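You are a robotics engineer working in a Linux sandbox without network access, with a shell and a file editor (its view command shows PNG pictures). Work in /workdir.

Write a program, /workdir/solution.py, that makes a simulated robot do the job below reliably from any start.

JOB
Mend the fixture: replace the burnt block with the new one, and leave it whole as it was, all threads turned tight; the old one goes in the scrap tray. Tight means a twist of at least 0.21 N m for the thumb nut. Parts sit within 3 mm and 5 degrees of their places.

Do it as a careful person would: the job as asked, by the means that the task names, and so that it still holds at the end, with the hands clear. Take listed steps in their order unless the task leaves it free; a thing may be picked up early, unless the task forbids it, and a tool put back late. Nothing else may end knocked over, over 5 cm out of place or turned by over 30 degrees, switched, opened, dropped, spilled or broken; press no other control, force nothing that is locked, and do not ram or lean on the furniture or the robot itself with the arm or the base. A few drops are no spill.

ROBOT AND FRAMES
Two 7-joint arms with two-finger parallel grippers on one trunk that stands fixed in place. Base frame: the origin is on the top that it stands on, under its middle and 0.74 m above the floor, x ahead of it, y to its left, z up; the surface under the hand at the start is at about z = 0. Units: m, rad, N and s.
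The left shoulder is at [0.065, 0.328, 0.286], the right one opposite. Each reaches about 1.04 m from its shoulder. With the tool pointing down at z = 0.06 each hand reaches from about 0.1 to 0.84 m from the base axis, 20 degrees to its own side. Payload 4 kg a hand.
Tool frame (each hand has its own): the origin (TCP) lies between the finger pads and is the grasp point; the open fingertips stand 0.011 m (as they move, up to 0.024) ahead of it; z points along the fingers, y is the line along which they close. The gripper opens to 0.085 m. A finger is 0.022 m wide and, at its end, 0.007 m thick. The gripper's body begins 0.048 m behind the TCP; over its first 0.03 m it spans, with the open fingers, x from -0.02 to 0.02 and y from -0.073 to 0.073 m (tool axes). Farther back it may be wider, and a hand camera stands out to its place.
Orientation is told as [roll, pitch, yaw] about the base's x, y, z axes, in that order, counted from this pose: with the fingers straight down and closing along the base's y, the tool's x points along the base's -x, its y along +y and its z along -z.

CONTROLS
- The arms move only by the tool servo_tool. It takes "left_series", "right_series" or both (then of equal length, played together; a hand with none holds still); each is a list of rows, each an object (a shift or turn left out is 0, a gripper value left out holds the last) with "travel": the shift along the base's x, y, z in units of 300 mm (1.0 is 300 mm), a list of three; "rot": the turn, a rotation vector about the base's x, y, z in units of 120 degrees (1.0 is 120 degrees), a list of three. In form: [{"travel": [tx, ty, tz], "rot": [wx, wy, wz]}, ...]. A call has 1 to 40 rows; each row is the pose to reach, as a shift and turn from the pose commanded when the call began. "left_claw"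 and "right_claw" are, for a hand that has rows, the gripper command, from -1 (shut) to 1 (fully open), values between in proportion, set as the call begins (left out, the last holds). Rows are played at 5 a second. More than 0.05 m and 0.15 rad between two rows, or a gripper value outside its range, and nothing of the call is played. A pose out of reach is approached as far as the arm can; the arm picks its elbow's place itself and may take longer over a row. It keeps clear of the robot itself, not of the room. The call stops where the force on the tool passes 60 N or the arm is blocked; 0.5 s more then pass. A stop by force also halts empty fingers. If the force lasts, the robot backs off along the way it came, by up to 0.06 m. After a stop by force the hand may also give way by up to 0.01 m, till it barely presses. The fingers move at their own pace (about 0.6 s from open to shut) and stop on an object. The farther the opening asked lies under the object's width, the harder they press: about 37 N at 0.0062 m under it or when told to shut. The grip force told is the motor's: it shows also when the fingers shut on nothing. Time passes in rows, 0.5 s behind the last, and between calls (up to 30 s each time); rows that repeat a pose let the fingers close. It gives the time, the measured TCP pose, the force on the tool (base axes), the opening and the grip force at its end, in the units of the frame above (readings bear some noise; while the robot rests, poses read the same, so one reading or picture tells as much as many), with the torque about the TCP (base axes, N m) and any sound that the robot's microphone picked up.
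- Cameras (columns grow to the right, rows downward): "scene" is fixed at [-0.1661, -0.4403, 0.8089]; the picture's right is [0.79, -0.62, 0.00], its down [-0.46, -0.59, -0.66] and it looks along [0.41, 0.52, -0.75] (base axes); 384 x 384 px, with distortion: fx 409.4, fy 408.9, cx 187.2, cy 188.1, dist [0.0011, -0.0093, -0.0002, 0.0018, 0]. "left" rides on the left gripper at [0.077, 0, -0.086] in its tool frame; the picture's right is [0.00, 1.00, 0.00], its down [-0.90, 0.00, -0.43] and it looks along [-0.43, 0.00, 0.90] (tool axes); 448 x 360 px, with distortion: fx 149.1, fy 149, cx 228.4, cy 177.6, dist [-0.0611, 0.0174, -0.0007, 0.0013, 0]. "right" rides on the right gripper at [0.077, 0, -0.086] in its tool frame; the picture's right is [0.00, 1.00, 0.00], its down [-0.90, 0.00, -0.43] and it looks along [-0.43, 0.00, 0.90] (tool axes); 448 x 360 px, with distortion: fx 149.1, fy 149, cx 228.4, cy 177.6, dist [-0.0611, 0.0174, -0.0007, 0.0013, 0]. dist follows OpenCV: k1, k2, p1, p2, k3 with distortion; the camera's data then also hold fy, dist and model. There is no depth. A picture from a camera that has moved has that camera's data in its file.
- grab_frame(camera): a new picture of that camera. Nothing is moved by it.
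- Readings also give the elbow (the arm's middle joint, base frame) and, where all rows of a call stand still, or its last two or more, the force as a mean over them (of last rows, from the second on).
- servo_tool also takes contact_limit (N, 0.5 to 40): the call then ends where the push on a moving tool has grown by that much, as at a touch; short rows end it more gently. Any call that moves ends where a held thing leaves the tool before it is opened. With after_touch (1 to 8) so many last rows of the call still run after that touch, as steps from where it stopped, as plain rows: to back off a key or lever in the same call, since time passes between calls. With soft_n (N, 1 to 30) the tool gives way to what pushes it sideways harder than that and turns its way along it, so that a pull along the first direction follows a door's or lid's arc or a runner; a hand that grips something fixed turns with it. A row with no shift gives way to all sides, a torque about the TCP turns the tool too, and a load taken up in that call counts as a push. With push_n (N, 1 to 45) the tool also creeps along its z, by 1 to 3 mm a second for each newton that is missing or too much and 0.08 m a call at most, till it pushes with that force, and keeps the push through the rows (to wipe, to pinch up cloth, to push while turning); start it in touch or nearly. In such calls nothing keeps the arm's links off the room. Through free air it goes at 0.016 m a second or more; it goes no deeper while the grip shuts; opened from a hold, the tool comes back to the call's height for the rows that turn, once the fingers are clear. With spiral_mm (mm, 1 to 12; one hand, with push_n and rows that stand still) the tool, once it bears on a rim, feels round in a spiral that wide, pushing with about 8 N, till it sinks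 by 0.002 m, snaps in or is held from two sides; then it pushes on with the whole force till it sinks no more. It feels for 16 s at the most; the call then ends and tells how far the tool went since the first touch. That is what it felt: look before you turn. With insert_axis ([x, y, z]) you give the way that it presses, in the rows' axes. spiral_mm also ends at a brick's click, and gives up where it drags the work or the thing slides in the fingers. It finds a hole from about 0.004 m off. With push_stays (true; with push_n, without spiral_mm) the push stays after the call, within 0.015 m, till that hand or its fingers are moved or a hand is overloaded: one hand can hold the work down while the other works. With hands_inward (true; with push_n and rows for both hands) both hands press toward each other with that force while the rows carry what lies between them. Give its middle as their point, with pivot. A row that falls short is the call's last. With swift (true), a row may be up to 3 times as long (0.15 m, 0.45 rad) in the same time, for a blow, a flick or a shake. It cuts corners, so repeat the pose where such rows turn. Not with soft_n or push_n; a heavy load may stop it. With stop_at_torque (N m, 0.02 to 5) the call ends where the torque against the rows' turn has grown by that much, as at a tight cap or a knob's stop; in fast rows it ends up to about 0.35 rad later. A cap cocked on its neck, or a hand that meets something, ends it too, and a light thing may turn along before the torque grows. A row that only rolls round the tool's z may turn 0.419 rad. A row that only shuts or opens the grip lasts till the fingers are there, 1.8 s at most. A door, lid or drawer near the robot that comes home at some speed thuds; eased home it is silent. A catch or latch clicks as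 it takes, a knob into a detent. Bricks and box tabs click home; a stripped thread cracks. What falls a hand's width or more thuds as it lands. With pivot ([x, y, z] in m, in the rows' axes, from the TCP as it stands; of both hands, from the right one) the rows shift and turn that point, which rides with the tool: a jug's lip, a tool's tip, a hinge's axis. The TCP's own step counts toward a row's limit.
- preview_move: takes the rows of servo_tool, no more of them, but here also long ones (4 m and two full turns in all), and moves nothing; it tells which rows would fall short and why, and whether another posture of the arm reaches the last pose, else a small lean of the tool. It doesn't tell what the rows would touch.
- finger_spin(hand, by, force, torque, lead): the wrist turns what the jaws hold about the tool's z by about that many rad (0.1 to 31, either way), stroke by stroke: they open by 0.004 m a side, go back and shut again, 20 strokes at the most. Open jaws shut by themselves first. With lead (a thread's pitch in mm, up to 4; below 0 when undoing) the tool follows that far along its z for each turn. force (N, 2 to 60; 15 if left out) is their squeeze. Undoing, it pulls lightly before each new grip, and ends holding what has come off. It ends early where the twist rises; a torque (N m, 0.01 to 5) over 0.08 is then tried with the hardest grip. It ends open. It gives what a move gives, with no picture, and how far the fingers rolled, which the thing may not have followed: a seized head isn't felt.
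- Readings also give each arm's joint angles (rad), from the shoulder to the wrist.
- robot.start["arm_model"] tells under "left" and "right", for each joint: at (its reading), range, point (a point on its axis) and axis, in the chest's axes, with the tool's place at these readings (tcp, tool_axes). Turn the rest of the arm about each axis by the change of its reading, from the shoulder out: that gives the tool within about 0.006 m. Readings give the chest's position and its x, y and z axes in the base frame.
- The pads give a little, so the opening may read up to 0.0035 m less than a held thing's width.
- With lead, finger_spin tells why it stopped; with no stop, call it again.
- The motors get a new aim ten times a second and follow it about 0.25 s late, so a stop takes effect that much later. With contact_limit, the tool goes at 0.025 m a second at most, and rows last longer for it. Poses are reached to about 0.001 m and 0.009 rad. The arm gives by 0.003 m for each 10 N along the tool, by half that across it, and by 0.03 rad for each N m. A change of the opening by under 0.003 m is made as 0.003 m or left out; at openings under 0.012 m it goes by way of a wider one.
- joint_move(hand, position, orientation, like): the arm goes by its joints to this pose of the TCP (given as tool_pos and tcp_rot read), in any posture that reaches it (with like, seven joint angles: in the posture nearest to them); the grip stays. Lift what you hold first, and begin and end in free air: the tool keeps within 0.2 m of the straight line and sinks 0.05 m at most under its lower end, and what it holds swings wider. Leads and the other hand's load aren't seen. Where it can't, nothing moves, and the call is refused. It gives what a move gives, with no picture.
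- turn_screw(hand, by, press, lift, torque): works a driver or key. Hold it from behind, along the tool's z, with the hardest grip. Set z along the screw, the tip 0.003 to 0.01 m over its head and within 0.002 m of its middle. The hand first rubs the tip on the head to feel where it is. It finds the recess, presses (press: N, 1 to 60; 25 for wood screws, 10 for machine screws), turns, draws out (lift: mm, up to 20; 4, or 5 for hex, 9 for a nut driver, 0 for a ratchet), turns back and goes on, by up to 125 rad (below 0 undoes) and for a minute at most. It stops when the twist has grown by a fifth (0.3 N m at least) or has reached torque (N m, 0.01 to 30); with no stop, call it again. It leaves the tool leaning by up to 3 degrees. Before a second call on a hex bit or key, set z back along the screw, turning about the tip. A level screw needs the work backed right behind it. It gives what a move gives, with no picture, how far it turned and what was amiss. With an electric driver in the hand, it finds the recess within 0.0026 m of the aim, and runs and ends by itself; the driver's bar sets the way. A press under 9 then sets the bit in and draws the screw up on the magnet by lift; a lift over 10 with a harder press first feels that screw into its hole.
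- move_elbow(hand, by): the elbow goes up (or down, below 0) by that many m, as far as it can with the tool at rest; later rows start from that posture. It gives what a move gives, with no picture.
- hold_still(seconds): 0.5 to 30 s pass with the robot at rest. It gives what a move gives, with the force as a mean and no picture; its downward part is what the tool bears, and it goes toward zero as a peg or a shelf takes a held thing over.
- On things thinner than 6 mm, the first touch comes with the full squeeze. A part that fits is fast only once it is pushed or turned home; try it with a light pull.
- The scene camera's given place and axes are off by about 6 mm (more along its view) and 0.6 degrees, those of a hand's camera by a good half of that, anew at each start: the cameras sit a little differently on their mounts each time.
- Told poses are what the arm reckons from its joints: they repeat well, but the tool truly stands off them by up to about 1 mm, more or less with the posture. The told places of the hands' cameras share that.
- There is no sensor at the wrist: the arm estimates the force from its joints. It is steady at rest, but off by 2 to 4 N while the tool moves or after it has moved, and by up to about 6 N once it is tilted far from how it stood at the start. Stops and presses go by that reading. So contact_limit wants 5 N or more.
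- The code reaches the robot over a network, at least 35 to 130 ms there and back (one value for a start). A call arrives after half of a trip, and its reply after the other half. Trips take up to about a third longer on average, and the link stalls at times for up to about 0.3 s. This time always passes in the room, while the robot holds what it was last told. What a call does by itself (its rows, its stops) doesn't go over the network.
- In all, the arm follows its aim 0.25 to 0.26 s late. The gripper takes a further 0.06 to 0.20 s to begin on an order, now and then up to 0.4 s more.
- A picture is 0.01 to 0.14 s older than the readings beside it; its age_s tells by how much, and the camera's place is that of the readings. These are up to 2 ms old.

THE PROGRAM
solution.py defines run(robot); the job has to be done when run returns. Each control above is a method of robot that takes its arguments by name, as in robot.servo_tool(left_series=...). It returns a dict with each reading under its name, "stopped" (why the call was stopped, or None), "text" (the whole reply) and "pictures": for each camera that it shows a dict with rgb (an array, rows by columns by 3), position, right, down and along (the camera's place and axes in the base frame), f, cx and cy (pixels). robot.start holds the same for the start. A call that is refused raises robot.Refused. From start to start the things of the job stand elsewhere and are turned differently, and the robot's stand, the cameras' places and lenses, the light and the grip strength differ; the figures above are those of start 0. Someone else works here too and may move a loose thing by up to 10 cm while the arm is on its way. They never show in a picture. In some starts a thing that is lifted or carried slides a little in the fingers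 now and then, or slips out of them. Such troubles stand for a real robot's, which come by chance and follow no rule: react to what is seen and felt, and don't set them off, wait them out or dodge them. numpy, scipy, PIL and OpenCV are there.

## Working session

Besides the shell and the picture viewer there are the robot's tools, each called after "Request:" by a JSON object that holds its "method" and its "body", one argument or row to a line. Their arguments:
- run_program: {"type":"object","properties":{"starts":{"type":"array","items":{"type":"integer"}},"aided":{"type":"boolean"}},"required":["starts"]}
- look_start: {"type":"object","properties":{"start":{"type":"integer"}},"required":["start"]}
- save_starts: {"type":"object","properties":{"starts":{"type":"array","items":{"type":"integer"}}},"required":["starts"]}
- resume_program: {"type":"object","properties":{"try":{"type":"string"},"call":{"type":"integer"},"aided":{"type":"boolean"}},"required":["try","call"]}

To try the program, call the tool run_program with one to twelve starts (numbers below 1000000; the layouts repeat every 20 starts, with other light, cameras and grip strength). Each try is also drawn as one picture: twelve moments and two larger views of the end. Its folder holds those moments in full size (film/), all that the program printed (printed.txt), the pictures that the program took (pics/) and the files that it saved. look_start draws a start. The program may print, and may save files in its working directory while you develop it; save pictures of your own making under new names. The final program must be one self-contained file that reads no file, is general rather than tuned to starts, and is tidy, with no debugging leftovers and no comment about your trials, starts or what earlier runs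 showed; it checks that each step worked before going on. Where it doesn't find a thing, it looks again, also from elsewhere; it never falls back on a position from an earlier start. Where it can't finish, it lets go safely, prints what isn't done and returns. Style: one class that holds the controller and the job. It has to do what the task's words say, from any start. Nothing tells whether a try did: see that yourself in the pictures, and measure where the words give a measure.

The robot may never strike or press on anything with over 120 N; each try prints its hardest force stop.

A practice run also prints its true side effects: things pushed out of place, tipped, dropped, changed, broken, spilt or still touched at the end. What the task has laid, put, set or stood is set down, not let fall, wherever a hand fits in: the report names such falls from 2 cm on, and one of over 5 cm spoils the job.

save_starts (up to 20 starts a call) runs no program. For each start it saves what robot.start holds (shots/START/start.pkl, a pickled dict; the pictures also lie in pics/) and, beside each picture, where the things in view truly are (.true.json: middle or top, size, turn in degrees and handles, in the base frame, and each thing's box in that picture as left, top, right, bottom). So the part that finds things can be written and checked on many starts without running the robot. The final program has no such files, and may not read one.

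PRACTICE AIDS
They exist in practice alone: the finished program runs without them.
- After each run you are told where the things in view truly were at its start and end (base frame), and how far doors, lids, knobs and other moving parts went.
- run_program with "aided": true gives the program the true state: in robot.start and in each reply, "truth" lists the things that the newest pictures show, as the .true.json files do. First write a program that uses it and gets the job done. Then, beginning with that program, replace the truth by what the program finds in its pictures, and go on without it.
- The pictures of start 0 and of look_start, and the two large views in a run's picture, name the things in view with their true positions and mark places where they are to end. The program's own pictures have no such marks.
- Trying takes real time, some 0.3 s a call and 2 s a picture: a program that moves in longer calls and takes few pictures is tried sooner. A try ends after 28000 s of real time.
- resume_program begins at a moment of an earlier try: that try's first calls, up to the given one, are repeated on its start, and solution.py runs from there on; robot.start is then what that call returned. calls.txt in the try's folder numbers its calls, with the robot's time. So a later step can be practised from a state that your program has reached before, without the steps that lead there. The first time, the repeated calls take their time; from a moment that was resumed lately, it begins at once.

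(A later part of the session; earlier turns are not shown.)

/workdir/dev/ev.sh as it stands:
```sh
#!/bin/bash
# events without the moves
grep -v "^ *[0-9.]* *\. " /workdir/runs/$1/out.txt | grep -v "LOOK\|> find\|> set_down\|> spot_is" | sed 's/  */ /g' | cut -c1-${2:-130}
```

```bash
cd /workdir; sed -n 880,1335p src/mend.py
```

```text
    def find_fixture(self):
        """Looks over the table with all cameras, then measures the likeliest place from near by."""
        for hand in SIDES:
            self.hand = hand
            self.move(at_height(self.aim, CLEAR_HEIGHT))
        views = []
        for x, y, twist in ((0.25, 0.24, 0), (0.34, 0.18, 1.2), (0.3, 0.3, -1.2)):
            for hand in sorted(SIDES, key=lambda hand: self.aims[hand][1] * SIDES[hand]):
                self.hand = hand
                self.move(np.array([x, y * SIDES[hand], CLEAR_HEIGHT, twist * SIDES[hand] - np.pi, 0, 0]))
                views.append(self.look())
            picture = self.robot.grab_frame(camera='scene')['pictures']['scene']
            views.append(make_view(picture, camera_frame(picture)))
            guess = self.guess_fixture(views)
            working, idle = ('right', 'left') if guess[1, 3] > 0 else ('left', 'right')
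            self.hand = idle
            place = (0.25, 0.62 * SIDES[idle], CLEAR_HEIGHT + 0.03)
            self.move(np.r_[place, self.neutral_yaw(place), 0, 0])
            self.hand = working
            self.good_posture = self.aim, self.reading[working + '_joint angles']
            if self.measure_fixture(guess):
                return
            self.move(at_height(self.aim, CLEAR_HEIGHT))
        raise RuntimeError('the fixture is not to be seen')

    @staticmethod
    def guess_fixture(views):
        """The place where something of the base's size stands on the mat, with brass over both studs."""
        def seen(colour, z):
            return np.max([from_above(view, view.colours[colour] * view.open, z) for view in views], 0)

        mat, red, brass = seen('mat', 0.005), seen('red', 0.02), cv2.dilate(seen('brass', 0.09), brush(5))
        offsets = np.stack(np.meshgrid(np.arange(-56, 57), np.arange(-56, 57)), -1) * CELL
        best = (-np.inf, None)
        for yaw in np.arange(36) * np.pi / 36:
            local = np.abs(offsets @ frame(turn=(0, 0, yaw))[:2, :2])
            outside = (local - BASE_SIZE / 2).max(-1)
            inner, rim = outside < 0, (outside > 0) & (outside < 0.02)
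            nuts = np.linalg.norm(local - (STUDS[1], 0), axis=-1) < 0.014
            score = sum(cv2.filter2D(layer, -1, (mask / mask.sum()).astype(np.float32))
                        for layer, mask in ((mat, rim), (-mat - red, inner), (brass * 0.5, nuts)))
            if score.max() > best[0]:
                best = (score.max(), frame((*MAP.reshape(-1, 2)[score.argmax()], 0), (0, 0, yaw)))
        return best[1]

    def measure_fixture(self, guess):
        """Fits the fixture's place and the camera's seat on the hand together, to views from all round."""
        whole = BASE + [solid for part in self.stack[1:] for solid in shifted(part.kind.solids, part.seat)]
        views = []
        rounds = ([(0, OVERVIEW_HEIGHT, 0)], [(0, 0.2, twist) for twist in (0, 2.2, -2.2)],
                  [(STUDS[0], TRAVEL_HEIGHT, twist) for twist in (-2.1, 0, 2.1)]
                  + [(STUDS[1], TRAVEL_HEIGHT, twist) for twist in (2.1, 0, -2.1)])
        for search, vantages in zip((9, 7, 0), rounds):
            for along, z, twist in vantages:
                place = self.off_posts(apply(guess, (along, 0, z)))
                if self.travel(np.r_[place, self.neutral_yaw(place) + twist, 0, 0]):
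                    views.append(self.look())
            x, support = fit_edges(views, whole, lambda v: guess @ frame((v[0], v[1], 0), (0, 0, v[2])),
                                   [0.01, 0.01, 0.1] + [0.004] * 3 + [0.008] * 3, search,
                                   camera_of=lambda v, view: view.told @ self.camera_error @ frame(v[3:6], v[6:]))
            if support.mean() < GOOD_FIT:
                self.camera_error = np.eye(4)
                return False
            guess = guess @ frame((x[0], x[1], 0), (0, 0, x[2]))
            self.camera_error = self.camera_error @ frame(x[3:6], x[6:])
        self.fixture = guess
        for part in self.stack:
            part.pose = self.seat_of(part)
        for view in views:
            self.note_mat(view)
        return True

    def survey_table(self):
        """Maps the free mat from above, and finds the tray and the new block on it."""
        views = [self.overview(number) for number in range(3)]
        for part in (self.tray, self.new):
            self.search(part, self.fixture[:3, 3], views[:2])

    def overview(self, number):
        """Looks down from high up, from another place for each number."""
        x, y, twist = ((0.24, -0.1, 0), (0.3, 0.08, -0.6), (0.4, 0.1, 0.6), (0.3, 0.0, 2.2),
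                       (0.24, -0.2, -2.0))[number % 5]
        place = (x, y * SIDES[self.hand], OVERVIEW_HEIGHT)
        self.travel(np.r_[place, self.neutral_yaw(place) + twist * SIDES[self.hand], 0, 0])
        return self.look()

    def find(self, part):
        """Looks at the part's last known place, and searches for it if it is not there."""
        place = middle(part.kind, part.pose)
        self.go_to_see(place, 0)
        view = self.look()
        if not self.confirm(part, view):
            self.search(part, place, [view])

    def search(self, part, near, views):
        """Looks from three sides at the likeliest patches of the part's colour; then looks over the table anew."""
        for number in range(6):
            for place in self.patches(part, near, views or [self.overview(number - 1)])[:2 + number // 2]:
                views = [self.look() for turn in (0, 1.6, -3.2) if self.go_to_see(place, turn * (-1) ** number)]
                fit = self.detect(part, views, place) if len(views) > 1 else None
                if fit and fit.score > part.kind.sure - 0.03 * number:
                    part.pose = righted(part.kind, fit.pose)
                    return
            views = []
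        raise RuntimeError(f'the {part.name} is not to be seen')

    def go_to_see(self, place, turn):
        """Brings the camera over the place; with a turn, it looks from another side."""
        self.rise()
        if not turn and np.linalg.norm(self.aim[:2] - place[:2]) < 0.03 and self.aim[2] < 0.2 \
                and np.linalg.norm(self.aim[4:]) < 0.3:
            return True
        shifts = [(0, 0)] + [far * direction(k * np.pi / 4) for far in (0.06, 0.12) for k in range(8)]
        options, obstacles = [], self.obstacles()
        for k, shift, z in product(range(-3, 5), shifts, (TRAVEL_HEIGHT, 0.2, 0.26)):
            pose = np.r_[place[:2] + shift, z, self.yaw_at(place) + turn + k * np.pi / 4, 0, 0]
            x, y, depth = apply(np.linalg.inv(tool_frame(pose) @ self.brackets[self.hand]), place)
            if abs(x) < 0.7 * depth and -0.6 * depth < y < 0.08 * depth and crowding(pose, 0.04, obstacles) < 0.1:
                options.append((0.3 * abs(k) * bool(turn) + 5 * np.hypot(*shift) + 8 * z, pose, 0.04))
        try:
            return self.travel(self.choose(options, 'look')[0])
        except RuntimeError:
            return False

    def things(self, without=()):
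        """Solids and frames of all that is known to be there."""
        parts = [p for p in (*self.stack, self.new, self.tray)
                 if p.pose is not None and not any(p is other for other in without)]
        return [(BASE, self.fixture)] + [(p.kind.solids, self.held_pose() if p is self.held else p.pose)
                                         for p in parts]

    def fit_part(self, part, views, guess, spread, search, axes=np.eye(4)):
        """Fits the part from a guess, within a spread of shifts and turns in these axes.

        The fit's score tells how well edges and colour agree, its weight how much of the pictures it explains.
        """
        kind, others = part.kind, self.things([part])
        pivot = axes.copy()
        pivot[:3, 3] = middle(kind, guess)
        local = np.linalg.inv(pivot) @ guess
        with_sides = kind is SLEEVE or kind is not TRAY and len(views) > 1 or guess[2, 2] < 0.9
        x, support = fit_edges(views, kind.solids, lambda v: pivot @ frame(v[:3], v[3:]) @ local, spread, search,
                               others, with_sides)
        pose = pivot @ frame(x[:3], x[3:]) @ local
        above = [hull for hull in hulls_of(others) if hull[:, 2].min() > middle(kind, pose)[2]]
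        body = hulls_of([(kind.solids[:1], pose)])
        areas = np.array([silhouette(view, body) * view.open * (1 - silhouette(view, above)) for view in views])
        coloured = (areas * [view.colours[kind.colour] for view in views]).sum() / (areas.sum() + 10)
        likely = ramp(coloured, 0.15, 0.45) * (span(kind, pose)[0] > -0.004)
        return Record(pose=pose, score=likely * support.mean(), weight=likely * (support - 0.2).sum())

    def seats_near(self, part, pose):
        """The frames that the part can have on its studs or in its seat, if this one is over them."""
        if part is self.tray or np.linalg.norm((pose - self.seat_of(part))[:2, 3]) > 0.012:
            return []
        heights = (part.seat[2], *(THREAD_START,) * (part.kind is NUT), *part.kind.catches)
        return [self.seat_of(part, z) for z in heights]

    def confirm(self, part, view):
        """Tells whether the view shows the part where it was last known, or else lined up with its seat."""
        seats = self.seats_near(part, part.pose)
        for guess in (part.pose, *seats):
            fit = self.fit_part(part, [view], guess, AT_REST, 1 if seats else 4)
            if fit.score > GOOD_FIT and np.linalg.norm((fit.pose - guess)[:3, 3]) < (0.0025 if seats else 0.012):
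                part.pose = fit.pose
                return True
        return False

    def detect(self, part, views, place):
        """The best fit of the part near the place, of all the ways that it can lie."""
        def side_up(fit):
            return tuple(np.round(0.72 * fit.pose[2, :3]))

        def weight(fit):
            corners = apply(fit.pose, np.concatenate([solid.corners for solid in kind.solids]))
            is_borne = (corners[:, 2] - near_heights[cells(corners)]).min() < 0.012
            return fit.weight * is_borne

        kind, rng = part.kind, np.random.default_rng(0)
        rewards, ground = [self.reward(part, view) for view in views], self.ground(part, 0.01)
        near_heights = cv2.dilate(self.heights([part]), brush(int(kind.size[0] / CELL)))
        turns = [frame(turn=(0, 0, quarters * np.pi / 2)) @ frame(turn=rest)
                 for rest in kind.rests for quarters in range(2 if rest in (UPRIGHT, OVERTURNED) else 4)]
        guesses = [frame(place - middle(kind, turned)) @ turned for turned in turns]
        guesses += [cover(views, rewards, ground, kind, guess) for guess in guesses]
        fits = [self.fit_part(part, views, settled(kind, guess, 0), AT_REST, 3) for guess in guesses]
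        for _ in range(4):
            fits += [self.fit_part(part, views, guess, ANYHOW, 2) for guess in guesses]
            fits = [max(alike, key=weight) for _, alike in groupby(sorted(fits, key=side_up), key=side_up)]
            fits = sorted(fits, key=weight, reverse=True)[:3]
            guesses = [jogged(kind, fit.pose, *rng.normal(size=(2, 3)) * [[0.003], [0.2]]) for fit in fits * 3]
            guesses += [settled(kind, fit.pose, span(kind, fit.pose)[0]) for fit in fits]
            guesses += [overturned(kind, fits[0].pose)]
        resting = [self.fit_part(part, views, guess, AT_REST, 2) for fit in fits
                   for guess in self.seats_near(part, fit.pose) + [settled(kind, fit.pose, z) for z in FLOORS]
                   if abs(middle(kind, guess)[2] - middle(kind, fit.pose)[2]) < 0.006]
        return max([fit for fit in resting if weight(fit) > 0.85 * weight(fits[0])] or fits, key=weight)

    def reward(self, part, view):
        """Above 0 where the view has a small patch of the part's colour that nothing known explains."""
        rivals = ('brass',) if part.kind.colour in ('brass', 'brown') else ('pale', 'red', 'pale and red')
        unlike = [other for other in (*self.stack, self.new, self.tray) if other.kind.colour not in rivals]
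        known = silhouette(view, hulls_of(self.things([part, *unlike]))[1:])
        coloured = view.colours[part.kind.colour]
        reward = (2 * coloured - 1 - cv2.blur(coloured, (61, 61))) * (1 - cv2.dilate(known, brush(3))) * view.open
        return cv2.GaussianBlur(reward, (0, 0), 1)

    def ground(self, part, margin):
        """A map of where the part can lie: on mat that has been seen, on known things, or this far beside them."""
        heights = self.heights([])
        distances = distance_from((self.mat_seen | (heights > 0)) & (heights < 0.095))
        return distances < margin + part.kind.size[1] * (part.pose is None)

    def patches(self, part, near, views):
        """Places of the part's colour with an open way from the fixture, the clearest and nearest first."""
        def has_open_way(place):
            way = np.linspace(self.fixture[:2, 3], place, int(np.linalg.norm(place - self.fixture[:2, 3]) / CELL))
            blocked = obstacles[cells(way)] * (np.linalg.norm(way - place, axis=1) > width * (part.pose is None))
            return blocked.sum() * CELL < 0.05

        level, width, obstacles = 0.02, part.kind.size[1], self.obstacles()
        seen = np.max([from_above(view, np.maximum(self.reward(part, view), 0), level) for view in views], 0)
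        fine, broad = (cv2.GaussianBlur(seen, (0, 0), size * width / CELL) for size in (0.3, 0.9))
        strength = (fine - broad) * self.ground(part, 0.03) * (MAP[..., 0] > -0.03)
        peaks = (strength > 0.08) & (strength == cv2.dilate(strength, brush(int(part.kind.size[0] / CELL) + 8)))
        places = MAP[peaks]
        order = np.argsort(np.linalg.norm(places - near[:2], axis=1) - strength[peaks])
        return [np.r_[place, level] for place in places[order] if has_open_way(place)]

    # ------------------------------------------------------------ room to work in

    def heights(self, without):
        """A map of the heights of all known things, and of the robot's posts."""
        heights = np.zeros(MAP.shape[:2], np.float32)
        posts = (POSTS, np.diag([1, -SIDES[self.hand], 1, 1]))
        for hull in sorted(hulls_of([posts, *self.things(without)]), key=lambda hull: hull[:, 2].max()):
            outline = cv2.convexHull(np.round((hull[:, :2] - MAP_CORNER) / CELL * 16).astype(np.int32))
            cv2.fillConvexPoly(heights, outline, float(hull[:, 2].max()), shift=4)
        return heights

    def obstacles(self):
        """A map of what is neither mat nor known, and too broad to be a lead; it may be tall."""
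        known = distance_from(self.heights([self.held]) > 0) < 0.025
        return cv2.morphologyEx((~self.mat_seen & ~known).astype(np.uint8), cv2.MORPH_OPEN, brush(13))

    def free_spots(self, part):
        """Spots of bare mat near the fixture that leave room for the hand: cost, place and the tool's yaws."""
        heights = self.heights([part])
        used = ~self.mat_seen | (heights > 0)
        for hull in self.taken_spots:
            used[cells(hull)] = True
        bare, room = distance_from(used), distance_from(self.obstacles())
        places = MAP[::4, ::4].reshape(-1, 2)
        reach = np.linalg.norm(places - self.shoulder()[:2], axis=1)
        places = places[(reach > 0.28) & (reach < 0.6) & (places[:, 0] > 0)]
        way = np.min([room[cells(places + share * (self.fixture[:2, 3] - places))] for share in (0, 0.25, 0.5)], 0)
        common = (np.linalg.norm(places - self.fixture[:2, 3], axis=1) + 6 * np.maximum(0, 0.11 - room[cells(places)])
                  + 6 * np.maximum(0, 0.07 - way) + 6 * np.linalg.norm(self.off_posts(places, 0.05) - places, axis=1)
                  + 6 * np.maximum(0, 0.09 - distance_from(heights > 0.04)[cells(places)]))
        length, width = part.kind.size[:2]
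        for along in heading(self.fixture[:, 0]) + np.arange(1 if length < 0.1 else 4) * np.pi / 4:
            ends = [places + k * direction(along) * (length - width) / 2 for k in np.linspace(-1, 1, 5)]
            margin = np.min([bare[cells(end)] for end in ends], 0) - width / 2
            costs = np.where(margin > 0.012, common + 12 * np.maximum(0, 0.035 - margin), np.inf)
            yaws = self.yaw_for(part, along) + np.arange(0, 2 * np.pi, np.pi / 4 if length < 0.1 else np.pi)
            for _ in range(6):
                if np.isfinite(costs.min()):
                    spot = places[costs.argmin()]
                    yield 4 * costs.min(), spot, yaws
                    costs[np.linalg.norm(places - spot, axis=1) < 0.03] = np.inf

    def spot_is_free(self, part, pose):
        """Looks whether the mat is still bare where the held part is to lie."""
        view = self.look()
        footprint = np.zeros(MAP.shape[:2], np.uint8)
        corners = np.concatenate(hulls_of([(part.kind.solids, pose)]))
        cv2.fillConvexPoly(footprint, cv2.convexHull(np.stack(cells(corners)[::-1], 1).astype(np.int32)), 1)
        shown = view.open * (1 - cv2.dilate(silhouette(view, hulls_of(self.things())), brush(15)))
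        covered = (from_above(view, shown * (1 - view.colours['mat']), 0) > 0.7) & (distance_from(footprint) < 0.008)
        if covered.sum() > 6:
            self.taken_spots.append(MAP[covered | (footprint > 0)])
        return covered.sum() <= 6

    def off_posts(self, places, spare=0.0):
        """Moves places or poses away from the robot's posts till the hand can turn freely there."""
        places = np.array(places, float)
        for (x, y), radius in ROUND_POSTS:
            away = places[..., :2] - (x, -y * SIDES[self.hand])
            places[..., :2] += away * np.maximum(0, (radius + spare) / np.linalg.norm(away, axis=-1)[..., None] - 1)
        return places

    def choose(self, options, purpose, target=None):
        """Of (cost, pose, width in the fingers), the best at which the hand is clear and that the arm reaches."""
        heights, obstacles = self.heights([target, self.held]), self.obstacles()
        round_studs = np.maximum(heights, cv2.dilate(heights * (np.abs(heights - 0.065) < 0.03), brush(27)))
        ranked = []
        for cost, pose, width in options:
            tool, lean = tool_frame(pose), np.hypot(*pose[4:])
            twist = wrap(pose[3] - self.neutral_yaw(pose))
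            pose[3] = self.neutral_yaw(pose) + twist
            reach = np.linalg.norm(apply(tool, (0, 0, -WRIST_BEHIND_TCP)) - self.shoulder())
            if (abs(twist) < WRIST_SWING + 0.1 - 0.9 * lean and 0.25 < reach < 0.73
                    and is_clear(pose, width, round_studs if lean > 0.3 else heights)):
                outward = -tool[:2, 2] @ direction(self.neutral_yaw(pose))
                effort = 0.1 * abs(twist) + 0.1 * abs(pose[3] - self.aim[3]) + 3 * max(0, outward - 0.45)
                ranked.append((cost + effort + 20 * crowding(pose, width, obstacles), pose, width))
        for _, pose, width in sorted(ranked, key=lambda option: option[0])[:30]:
            if self.can_reach(pose):
                return pose, width
        raise RuntimeError(f'there is no room to {purpose}')

    # ------------------------------------------------------------ the arm

    @property
    def aim(self):
        """The pose that the hand in use was last told to take."""
        return self.aims[self.hand]

    @aim.setter
    def aim(self, pose):
        self.aims[self.hand] = np.array(pose, float)

    def shoulder(self):
        return SHOULDER * (1, SIDES[self.hand], 1)

    def neutral_yaw(self, place):
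        """The tool's yaw at this place with the wrist in the middle of its range."""
        return heading(place[:2] - self.shoulder()[:2]) - np.pi

    def yaw_at(self, place):
        """The tool's yaw at this place with the wrist as it is."""
        return self.neutral_yaw(place) + self.aim[3] - self.neutral_yaw(self.aim)

    def gap(self):
        return self.reading[self.hand + '_finger_gap']

    def measured(self):
        turn = Rotation.from_euler('xyz', self.reading[self.hand + '_tcp_rot']).as_rotvec()
        pose = tool_pose(frame(self.reading[self.hand + '_tool_pos'], turn) @ tool_frame(np.zeros(6)))
        wound = self.neutral_yaw(pose) + self.wrist_angle()
        pose[3] = wound + wrap(pose[3] - wound)
        return pose

    def wrist_angle(self):
        return -SIDES[self.hand] * self.reading[self.hand + '_joint angles'][6]

    def regain_posture(self):
        """A far lean can leave the arm twisted, so that the wrist runs out of turn; this sets it right, high up."""
        self.rise()
        self.move(self.off_posts(np.r_[self.aim[:4], 0, 0]) if np.hypot(*self.aim[4:]) > 0.01 else self.aim)
        if abs(self.aim[3] - self.neutral_yaw(self.aim) - self.wrist_angle()) > 1.3:
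            pose, angles = self.good_posture
            self.travel(pose)
            self.reading = self.robot.joint_move(hand=self.hand, position=pose[:3].tolist(),
                                                 orientation=[0, 0, float(wrap(pose[3]))], like=list(angles))
            self.aim = self.measured()

    def lag(self):
        """How far the tool stands above its aim, as it does when it bears on something."""
        return self.measured()[2] - self.aim[2]

    def rows(self, poses):
        start, rows, last = tool_frame(self.aim)[:3, :3], [], np.zeros(3)
        for pose in poses:
            turn = Rotation.from_matrix(tool_frame(pose)[:3, :3] @ start.T).as_rotvec()
            axis = turn if np.linalg.norm(turn) > 1e-6 else last
            full_turn = axis * 2 * np.pi / max(np.linalg.norm(axis), 1e-9)
            last = min((turn + k * full_turn for k in (0, -1, 1)), key=lambda v: np.linalg.norm(v - last))
            rows.append({'travel': ((pose[:3] - self.aim[:3]) / 0.3).tolist(),
                         'rot': (last / np.radians(120)).tolist()})
        return {self.hand + '_series': rows}

    def route(self, pose):
        """Waypoints from here to over the pose, clear of the fixture and round the robot's posts."""
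        over = at_height(pose, max(pose[2], TRAVEL_HEIGHT))
        ends = [at_height(end, max(over[2], self.aim[2])) for end in (self.aim, over)]
        between = self.off_posts(np.linspace(*ends, 5)) if np.abs(ends[1] - ends[0]).max() > 0.02 else []
        return [ends[0], *between, ends[1], over]

    def can_reach(self, pose):
        return 'every row is in reach' in self.robot.preview_move(**self.rows([*self.route(pose), pose]))['text']

    def play(self, poses, gap=None, guard=None):
        """Runs the tool through the poses; tells whether it got to the last."""
        order = self.rows(poses)
        if gap is not None:
            order[self.hand + '_claw'] = float(np.clip(gap / 0.085 * 2 - 1, -1, 1))
        if guard:
            order['contact_limit'] = guard
        self.reading = self.robot.servo_tool(**order)
        arrived = not self.reading['stopped'] and 'out of reach' not in self.reading['text']
        self.aim = poses[-1] if arrived else self.measured()
        return arrived

    def move(self, *goals, gap=None, step=0.045, guard=None):
        """Moves the tool straight from goal to goal; tells whether it got to the last."""
        path = []
        for start, goal in zip((self.aim, *goals), goals):
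            shift, turn = np.linalg.norm((goal - start)[:3]), abs(goal[3] - start[3])
            only_rolls = shift < 0.004 and np.abs(np.r_[(goal - start)[:2], goal[4:], start[4:]]).max() < 1e-6
            turn = turn / 0.4 if only_rolls else (turn + np.linalg.norm((goal - start)[4:])) / 0.14
            path += list(np.linspace(start, goal, int(np.ceil(max(shift / step, turn) - 1e-5)) + 1)[1:])
        if not path:
            return gap is None or self.play([self.aim], gap)
        pieces = np.array_split(path, len(path) // 39 + 1)
        return all(self.play([*piece, piece[-1]], gap, guard) for piece in pieces)

    def rise(self):
        if self.aim[2] < TRAVEL_HEIGHT - 0.002:
            self.move(at_height(self.aim, TRAVEL_HEIGHT), step=0.03)

    def travel(self, pose, gap=None):
        """Goes to stand over the pose, and makes up for what the arm has lost on the way."""
        self.rise()
        route = self.route(pose)
        if not self.move(*route, gap=gap):
            return False
        error = self.measured() - self.aim
        if np.abs(error[:3]).max() > 0.0012:
            self.aim += 0.75 * error
        return self.move(route[-1])

    def settle(self, pose):
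        """Goes to the pose and takes out what the arm falls short by."""
        self.move(pose, step=0.006, guard=8)
        self.aim = self.measured()
        self.move(pose)

    def lower(self, pose, step=0.003):
        """Lowers the tool gently to this pose; tells whether it got there without bearing on anything."""
        for _ in range(4):
            if self.move(pose, step=step, guard=8):
                return self.lag() < PRESS / 2
            if self.held and not self.still_holding():
                return False
            self.move(at_height(self.aim, self.aim[2] - 0.0024))
            if self.lag() > 0.0012 or np.hypot(*(self.measured() - self.aim)[4:]) > 0.015:
                return False
        return False

    def open_to(self, gap):
        self.play([self.aim], gap)

    def close_on(self, width, squeeze=0.0075):
        """Shuts the fingers; tells whether they stopped on something this wide."""
        self.play([self.aim], width - squeeze)
        return width - min(squeeze - 0.001, 0.005) < self.gap() < width + 0.004


def run(robot):
    Mender(robot).run()
```

```bash
cd /workdir; cat dev/x_slip.py; cat dev/ed.py; cat dev/build.sh; cat dev/hooks.py; cat dev/sum.py; ls; ls dev; cp src/mend.py dev/mend_027.py
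```

```text
# ---- experiment: let go of some parts on the way, to exercise the recovery
class Slip(Dev):
    def run(self):
        self.rng = np.random.default_rng(int(self.reading['right_tool_pos'][0] * 1e5) + int(self.robot.start['pictures']['scene']['f'] * 100) + 7)
        self.when = set(self.rng.choice(14, 3, replace=False).tolist()); self.carry = -1; self.armed = False
        super().run()
    def bring(self, *a):
        self.carry += 1; self.armed = self.carry in self.when
        return super().bring(*a)
    def travel(self, pose, gap=None):
        if self.held and self.armed:
            self.armed = False; share = self.rng.uniform(0, 1); p = self.held
            route = self.route(pose); way = route[int(share * (len(route) - 1))]
            self.move(*route[:int(share * (len(route) - 1)) + 1])
            self.open_to(p.width + 0.008); self.open_to(p.width - 0.0075)
            self.say('SLIP', p.name, 'at', f1(self.aim[:3]))
        return super().travel(pose, gap)
Dev = Slip
import sys
def edit(path, *pairs):
    s=open(path).read()
    for a,b in pairs:
        if isinstance(a,tuple):
            assert s.count(a[0])==1,('start',s.count(a[0]),a[0]); i=s.index(a[0]); j=s.index(a[1],i+1); s=s[:i]+b+s[j:]
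        else:
            assert s.count(a)==1,(s.count(a),a); s=s.replace(a,b)
    open(path,'w').write(s)
#!/bin/bash
cd /workdir; cat src/mend.py dev/hooks.py $@ > solution.py; python -c "import solution" && wc -l src/mend.py


# ======== development logging (not part of the final program) ========
import pickle, time, copy, traceback
NAMES = {'sleeve': 'white sleeve'}
def f1(a, k=1000, d=1): return '[' + ' '.join(f'{x*k:.{d}f}' for x in np.ravel(a)) + ']'
class Dev(Mender):
    def __init__(self, robot):
        self.out = open('out.txt', 'w'); self.looks = []; self.truth = []; self.t0 = time.time(); self.depth = 0; self.grabs = 0
        super().__init__(robot)
        grab = robot.grab_frame
        class R:
            def __getattr__(s, k): return getattr(robot, k)
            def grab_frame(s, **kw):
                r = grab(**kw); self.grabs += 1; self.truth = r.get('truth') or []; self.pic = r['pictures'][kw['camera']]; return r
            def preview_move(s, **kw):
                r = robot.preview_move(**kw)
                if 'every row is in reach' not in r['text']: self.say('preview', r['text'][:150].replace('\n', ' '))
                return r
            def joint_move(s, **kw):
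                r = robot.joint_move(**kw); self.say('JOINT MOVE', f1(r[self.hand + '_joint angles'], 1, 1), self.extra(r)); return r
            def finger_spin(s, **kw):
                r = robot.finger_spin(**kw); self.say('SPIN', r['fingers rolled'], r['stopped'], r[self.hand + '_tool_pos'], self.extra(r)); return r
        self.robot = R()
    def say(self, *a): print(f"{self.reading['time']:6.1f}", ' ' * self.depth, *a, file=self.out, flush=True)
    def extra(self, r): return [l for l in r['text'].split('\n') if not l.startswith(('left_', 'right_', 'chest', 'time', 'fingers rolled', 'strokes', 'stopped', 'stops so far')) and 'allow a turn' not in l] or ''
    def play(self, poses, gap=None, guard=None):
        ok = super().play(poses, gap, guard); r, h = self.reading, self.hand
        m = self.measured()
        self.say('.', len(poses), 'to', f1(poses[-1][:3]), f1(poses[-1][3:], 1, 2), 'err', f1(m[:3] - poses[-1][:3]), f1(m[3:] - poses[-1][3:], 1000, 0), 'F', f1(r[h + '_contact_force'], 1, 0), 'gap', f1(self.gap()),
                 'q', f1(r[h + '_joint angles'], 1, 1), 'el', round(r[h + '_elbow'][2], 2), ('STOP ' + str(r['stopped'])) if not ok else '', self.extra(r))
        return ok
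    def look(self, camera=None):
        v = super().look()
        parts = [*self.stack, self.new, self.tray]
        self.looks.append(dict(cam=camera or self.hand, pic={k: x for k, x in self.pic.items() if k != 'rgb'}, tool=v.tool, told=v.told, gap=v.gap, n=self.grabs - 1, truth=self.truth, aim=self.aim.copy(), fixture=self.fixture, error=self.camera_error,
                               parts=[(p.pose, p.grip, p.width, p is self.held) for p in parts], time=self.reading['time'], doing=getattr(self, 'doing', None), mat=np.packbits(self.mat_seen)))
        self.say('LOOK', len(self.looks) - 1)
        return v
    def true_error(self, part, pose):
        ts = [t for t in self.truth if t['name'] == NAMES.get(part.name, part.name) and 'centre' in t]
        if not ts: return 'no truth'
        pts = apply(pose, np.concatenate([s.corners for s in part.kind.solids])); c = (pts.min(0) + pts.max(0)) / 2
        t = min(ts, key=lambda t: np.linalg.norm(c - t['centre']))
        return f"E {f1(c - t['centre'])} yaw {np.degrees(wrap(heading(pose[:, 0]) - np.radians(t['yaw']), np.pi)) * (not part.kind.is_round):.1f} tilt {np.degrees(np.arccos(min(1, abs(pose[2, 2])))):.0f}/{t['tilt']}"
    def fit_part(self, part, views, guess, *a, **k):
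        fit = super().fit_part(part, views, guess, *a, **k)
        if not self.batch: self.say('fit', part.name, f'{fit.score:.2f}', 'at', f1(fit.pose[:3, 3]), 'moved', f1((fit.pose - guess)[:3, 3]), self.true_error(part, fit.pose))
        return fit
    batch = False
    def detect(self, part, views, place):
        self.batch = True
        fit = super().detect(part, views, place)
        self.batch = False
        self.say('DETECT', part.name, f'{fit.score:.2f}', 'place', f1(place), 'at', f1(middle(part.kind, fit.pose)), 'up', f1(fit.pose[:3, 2], 1, 2), self.true_error(part, fit.pose))
        return fit
    def take_hold(self, part, width):
        super().take_hold(part, width)
        if not part.square: self.say('NOT SQUARE', part.name, 'width', width, 'up in tool', f1(part.grip[:3, 2], 1, 2), 'at', f1(part.grip[:3, 3]))
    def measure_fixture(self, guess):
        self.say('guess', f1(guess[:2, 3]), round(np.degrees(heading(guess[:, 0])), 1))
        ok = super().measure_fixture(guess)
        if ok: self.say('FIXTURE', f1(self.fixture[:2, 3]), round(np.degrees(heading(self.fixture[:, 0])), 2), 'cam', f1(self.camera_error[:3, 3]), f1(np.degrees(cv2.Rodrigues(self.camera_error[:3, :3])[0]), 1, 2), self.true_error(self.bar, self.bar.pose))
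        return ok
def traced(name):
    inner = getattr(Dev, name)
    def outer(self, *a, **k):
        part = a[0] if a and hasattr(a[0], 'name') else None
        if part is not None: self.doing = (name, [p is part for p in (*self.stack, self.new, self.tray)].index(True))
        self.say('>', name, part.name if part is not None else ''); self.depth += 1
        try: r = inner(self, *a, **k)
        finally: self.depth -= 1
        if isinstance(r, (bool, np.bool_)) and not r: self.say('<', name, 'FALSE')
        return r
    setattr(Dev, name, outer)
for _n in 'take_off scrap put_on inspect withdraw pick lay_aside lay_in_tray set_down mount sink bed sits_true spot_is_free unscrew screw_on comes_loose find search overview survey_table grasp'.split(): traced(_n)
def run(robot):
    d = Dev(robot)
    try: d.run()
    except Exception:
        d.say('CRASH', traceback.format_exc()); print(traceback.format_exc()[-600:])
    d.say('END real', round(time.time() - d.t0))
    pickle.dump(d.looks, open('looks.pkl', 'wb'))
#!/usr/bin/env python
# one-screen summary of runs: odd events and insertion statistics
import sys,re,glob
for d in sorted(sum([glob.glob(f'/workdir/runs/{a}*') for a in sys.argv[1:]],[])):
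    try: L=open(d+'/out.txt').read().split('\n')
    except FileNotFoundError: print(d,'no log'); continue
    print('==',d.split('/')[-1], open(d+'/printed.txt').read().strip()[:110], '|', L[-2].strip())
    ins=[]; cur=None; spins=[]; odd=[]
    for l in L:
        s=' '.join(l.split())
        if 'FIXTURE' in s: print('  ',s[:130])
        if '> mount' in s: cur=[s.split('> mount ')[1].split()[-1],0,'']; ins.append(cur)
        if cur and re.search(r'\. 26 to',s) and 'gap' in s and prev_sink: cur[1]+=1
        if '>' in s.split()[1:2]: prev_sink='> sink' in s
        if 'SPIN' in s: spins.append(s.split()[2]+('T' if 'torque' in s else '?'))
        if 'FALSE' in s and not any(k in s for k in ('comes_loose','detect')): odd.append(s.replace(' FALSE','').replace('< ',''))
        if 'out of reach' in s: odd.append(s.split()[0]+' REACH')
        if 'leant' in s: odd.append(s.split()[0]+' '+s[s.index('leant')-18:][:60])
        if 'CRASH' in s: odd.append('CRASH')
        if 'SLIP' in s: odd.append(' '.join(s.split()[:4]))
        if '60 N' in s or 'blocked' in s: odd.append(s.split()[0]+' HIT')
        if 'DETECT' in s and float(s.split()[0])>130: odd.append(re.sub(r'place .* E ','',s).replace('DETECT ',''))
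        m=re.search(r"\[['\"](.*)",s)
        if m and 'out of reach' not in s and 'leant' not in s: odd.append(s.split()[0]+' '+m.group(1)[:70])
    print('   mounts',' '.join(f'{n}:{k}' for n,k,_ in ins),'| spins',' '.join(spins),'| picks',sum('> pick' in l for l in L),'overviews',sum('> overview' in l for l in L))
    if odd: print('   odd:','; '.join(odd)[:900])
dev
pics
runs
shots
solution.py
src
start0
base.py
build.sh
cases.py
collect.py
colstat.py
ed.py
ev.sh
hooks.py
mont.py
mv.sh
off.py
short.py
sum.py
t_cal.py
t_col.py
t_det.py
t_dim.py
t_dim2.py
t_dim3.py
t_first.py
t_guess.py
t_m.py
t_model.py
t_model2.py
t_pool.py
t_rule.py
t_wb.py
vis.py
x_drop.py
x_park.py
x_slip.py
x_tight.py
```

```bash
cd /workdir; for s in 0 1 13; do echo == $s; dev/ev.sh 027_start$s 170 | tail -45; done
```

```text
== 0
 446.8 < pick FALSE
 449.5 fit thumb nut 0.59 at [222.2 -85.8 14.5] moved [-0.2 -0.0 -0.0] E [-1.8 0.9 0.1] yaw 0.0 tilt 87/90
 449.5 > pick thumb nut
 449.5 > grasp thumb nut
 452.5 fit thumb nut 0.42 at [222.4 -85.1 14.5] moved [0.1 0.7 -0.0] E [-1.7 1.6 0.0] yaw 0.0 tilt 87/90
 452.5 < grasp FALSE
 452.5 < pick FALSE
 455.2 fit thumb nut 0.57 at [222.2 -86.0 14.5] moved [-0.1 -0.1 -0.0] E [-1.9 0.8 0.1] yaw 0.0 tilt 87/90
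 455.2 > pick thumb nut
 455.2 > grasp thumb nut
 458.2 fit thumb nut 0.43 at [222.4 -85.6 14.5] moved [0.3 0.4 -0.0] E [-1.6 1.1 0.0] yaw 0.0 tilt 87/90
 458.2 < grasp FALSE
 458.2 < pick FALSE
 460.9 fit thumb nut 0.62 at [222.1 -86.0 14.5] moved [-0.1 0.0 -0.0] E [-1.9 0.8 0.1] yaw 0.0 tilt 87/90
 460.9 > pick thumb nut
 460.9 > grasp thumb nut
 463.9 fit thumb nut 0.45 at [222.7 -85.2 14.5] moved [0.7 0.8 -0.0] E [-1.4 1.5 0.0] yaw 0.0 tilt 87/90
 463.9 < grasp FALSE
 463.9 < pick FALSE
 466.6 fit thumb nut 0.57 at [222.1 -85.8 14.5] moved [0.1 0.2 -0.0] E [-1.8 1.0 0.0] yaw 0.0 tilt 87/90
 466.6 > pick thumb nut
 466.6 > grasp thumb nut
 469.6 fit thumb nut 0.39 at [222.6 -85.1 14.5] moved [0.5 0.7 -0.0] E [-1.5 1.5 0.0] yaw 0.0 tilt 87/90
 469.6 < grasp FALSE
 469.6 < pick FALSE
 472.3 fit thumb nut 0.58 at [222.3 -85.8 14.5] moved [0.2 -0.1 -0.0] E [-1.7 0.9 0.0] yaw 0.0 tilt 87/90
 472.3 > pick thumb nut
 472.3 > grasp thumb nut
 475.3 fit thumb nut 0.42 at [222.5 -85.7 14.5] moved [0.1 0.1 -0.0] E [-1.6 1.0 0.0] yaw 0.0 tilt 87/90
 475.3 < grasp FALSE
 475.3 < pick FALSE
 478.0 fit thumb nut 0.62 at [222.2 -85.8 14.5] moved [-0.1 0.0 -0.0] E [-1.8 0.9 0.0] yaw 0.0 tilt 87/90
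 478.0 > pick thumb nut
 478.0 > grasp thumb nut
 481.0 fit thumb nut 0.42 at [222.6 -85.2 14.5] moved [0.4 0.6 -0.0] E [-1.5 1.4 0.0] yaw 0.0 tilt 87/90
 481.0 < grasp FALSE
 481.0 < pick FALSE
 483.7 fit thumb nut 0.60 at [222.3 -86.0 14.5] moved [0.1 -0.1 -0.0] E [-1.7 0.8 0.0] yaw 0.0 tilt 87/90
 483.7 > pick thumb nut
 483.7 > grasp thumb nut
 486.7 fit thumb nut 0.41 at [222.9 -85.4 14.5] moved [0.6 0.6 -0.0] E [-1.2 1.3 0.0] yaw 0.0 tilt 87/90
 486.7 < grasp FALSE
 486.7 < pick FALSE
 486.7 > withdraw 
 488.8 END real 624
== 1
 863.9 < pick FALSE
 865.5 fit thumb nut 0.93 at [301.7 39.1 -0.1] moved [0.1 -0.3 -0.0] E [0.7 0.1 -0.6] yaw 0.0 tilt 0/0
 865.5 > pick thumb nut
 865.5 > grasp thumb nut
 868.0 fit thumb nut 0.97 at [301.7 39.3 -0.1] moved [0.0 0.2 -0.0] E [0.7 0.3 -0.6] yaw 0.0 tilt 0/0
 871.9 < grasp FALSE
 871.9 < pick FALSE
 873.4 fit thumb nut 0.93 at [301.5 39.4 -0.1] moved [-0.2 0.0 -0.0] E [0.5 0.4 -0.6] yaw 0.0 tilt 0/0
 873.4 > pick thumb nut
 873.4 > grasp thumb nut
 875.9 fit thumb nut 0.96 at [301.5 39.6 -0.1] moved [0.0 0.3 -0.0] E [0.5 0.6 -0.6] yaw 0.0 tilt 0/0
 879.8 < grasp FALSE
 879.8 < pick FALSE
 881.4 fit thumb nut 0.93 at [301.6 39.3 -0.1] moved [0.1 -0.3 -0.0] E [0.6 0.3 -0.6] yaw 0.0 tilt 0/0
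 881.4 > pick thumb nut
 881.4 > grasp thumb nut
 883.8 fit thumb nut 0.97 at [301.6 39.5 -0.1] moved [-0.1 0.2 -0.0] E [0.6 0.5 -0.6] yaw 0.0 tilt 0/0
 887.7 < grasp FALSE
 887.7 < pick FALSE
 889.3 fit thumb nut 0.94 at [301.5 39.3 -0.1] moved [-0.1 -0.2 -0.0] E [0.5 0.3 -0.6] yaw 0.0 tilt 0/0
 889.3 > pick thumb nut
 889.3 > grasp thumb nut
 891.9 fit thumb nut 0.96 at [301.4 39.8 -0.1] moved [-0.1 0.6 -0.0] E [0.4 0.8 -0.6] yaw 0.0 tilt 0/0
 895.7 < grasp FALSE
 895.7 < pick FALSE
 897.3 fit thumb nut 0.93 at [301.6 39.4 -0.1] moved [0.1 -0.5 -0.0] E [0.6 0.4 -0.6] yaw 0.0 tilt 0/0
 897.3 > pick thumb nut
 897.3 > grasp thumb nut
 899.8 fit thumb nut 0.97 at [301.5 39.4 -0.1] moved [-0.0 0.0 -0.0] E [0.5 0.4 -0.6] yaw 0.0 tilt 0/0
 904.8 < grasp FALSE
 904.8 < pick FALSE
 906.3 fit thumb nut 0.94 at [301.4 39.3 -0.1] moved [-0.1 -0.1 -0.0] E [0.4 0.3 -0.6] yaw 0.0 tilt 0/0
 906.3 > pick thumb nut
 906.3 > grasp thumb nut
 908.8 fit thumb nut 0.97 at [301.3 39.3 -0.1] moved [-0.1 0.0 -0.0] E [0.3 0.3 -0.6] yaw 0.0 tilt 0/0
 912.7 < grasp FALSE
 912.7 < pick FALSE
 914.3 fit thumb nut 0.95 at [301.6 39.1 -0.1] moved [0.3 -0.2 -0.0] E [0.6 0.1 -0.6] yaw 0.0 tilt 0/0
 914.3 > pick thumb nut
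 914.3 > grasp thumb nut
 916.7 fit thumb nut 0.97 at [301.6 39.6 -0.1] moved [-0.1 0.5 -0.0] E [0.6 0.6 -0.6] yaw 0.0 tilt 0/0
 921.7 < grasp FALSE
 921.7 < pick FALSE
 921.7 > withdraw 
 923.9 END real 1034
== 13
 242.8 > lay_aside thumb nut
 255.9 fit thumb nut 0.90 at [179.6 -40.0 0.0] moved [-0.4 0.0 0.0] E [0.6 0.0 -0.5] yaw -0.0 tilt 0/0
 255.9 > take_off thumb nut
 258.1 fit thumb nut 0.97 at [155.1 120.0 76.0] moved [-0.4 -0.0 -0.0] E [0.1 -0.0 0.5] yaw 0.0 tilt 0/0
 258.1 > pick thumb nut
 258.1 > unscrew thumb nut
 364.7 > comes_loose 
 367.8 > lay_aside thumb nut
 379.7 fit thumb nut 0.94 at [20.7 179.9 -0.0] moved [0.7 -0.1 -0.0] E [0.7 -0.1 -0.5] yaw 0.0 tilt 0/0
 379.7 > take_off bridge bar
 383.1 fit bridge bar 0.93 at [155.1 180.2 54.0] moved [-0.2 0.2 -0.0] E [0.1 0.2 -0.0] yaw 0.1 tilt 0/0
 383.1 > pick bridge bar
 383.1 > grasp bridge bar
 393.0 > lay_aside bridge bar
 405.7 fit bridge bar 0.91 at [280.3 -120.2 0.0] moved [0.3 -0.2 0.0] E [0.3 -0.2 0.0] yaw -0.1 tilt 0/0
 405.7 > take_off sleeve
 408.8 fit sleeve 0.86 at [155.0 240.0 36.0] moved [-0.1 -0.0 0.0] E [0.0 0.0 0.0] yaw 0.0 tilt 0/0
 408.8 > pick sleeve
 408.8 > grasp sleeve
 422.4 > lay_aside sleeve
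 433.8 fit sleeve 0.95 at [240.8 59.9 0.0] moved [0.8 -0.1 0.0] E [0.8 -0.1 0.0] yaw -0.0 tilt 0/0
 433.8 > take_off sleeve
 435.9 fit sleeve 0.96 at [155.1 120.1 36.0] moved [-0.4 0.1 0.0] E [0.1 0.1 0.0] yaw 0.0 tilt 0/0
 435.9 > pick sleeve
 435.9 > grasp sleeve
 446.4 > lay_aside sleeve
 458.4 fit sleeve 0.94 at [239.4 99.6 -0.0] moved [-0.6 -0.4 -0.0] E [0.4 -0.4 -0.0] yaw -0.0 tilt 0/0
 458.4 > take_off nest plate
 460.9 fit nest plate 0.81 at [155.6 180.7 27.9] moved [0.3 0.7 -0.1] E [0.6 0.7 -0.1] yaw 0.2 tilt 0/0
 460.9 > pick nest plate
 460.9 > grasp nest plate
 474.0 > lay_aside nest plate
 478.0 SLIP nest plate at [209.0 77.5 145.0]
 486.0 fit nest plate 0.00 at [369.2 -229.4 0.0] moved [-0.8 0.6 0.0] E [191.2 -310.4 -14.0] yaw -10.7 tilt 0/4
 486.0 > search nest plate
 496.1 DETECT nest plate 0.23 place [377.5 -25.0 20.0] at [381.9 -21.8 16.3] up [0.08 0.08 -0.99] E [203.9 -102.8 -2.7] yaw 38.0 tilt 7/4
 509.6 > overview 
 522.6 preview right hand would fall short: row 4, 5, 6, 7, 8, 9 (row 4: the arm would meet the robot's body; short by 0.01 m and 0.14 rad; another posture of the ar
 528.0 preview right hand would fall short: row 4, 5, 6, 7, 8, 9 (row 4: the arm would meet the robot's body; short by 0.038 m and 0.698 rad; another posture of the 
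 536.5 DETECT nest plate 0.00 place [67.5 -302.5 20.0] at [95.3 -222.0 6.0] up [-0.00 0.00 -1.00] E [-82.7 -303.0 -14.0] yaw 17.3 tilt 0/4
 549.2 DETECT nest plate 0.70 place [157.5 50.0 20.0] at [178.9 81.3 16.3] up [-0.00 0.00 1.00] E [0.9 0.3 -1.7] yaw 0.7 tilt 0/4
 549.2 > pick nest plate
 549.2 > grasp nest plate
 549.2 > withdraw 
 554.3 END real 635
```

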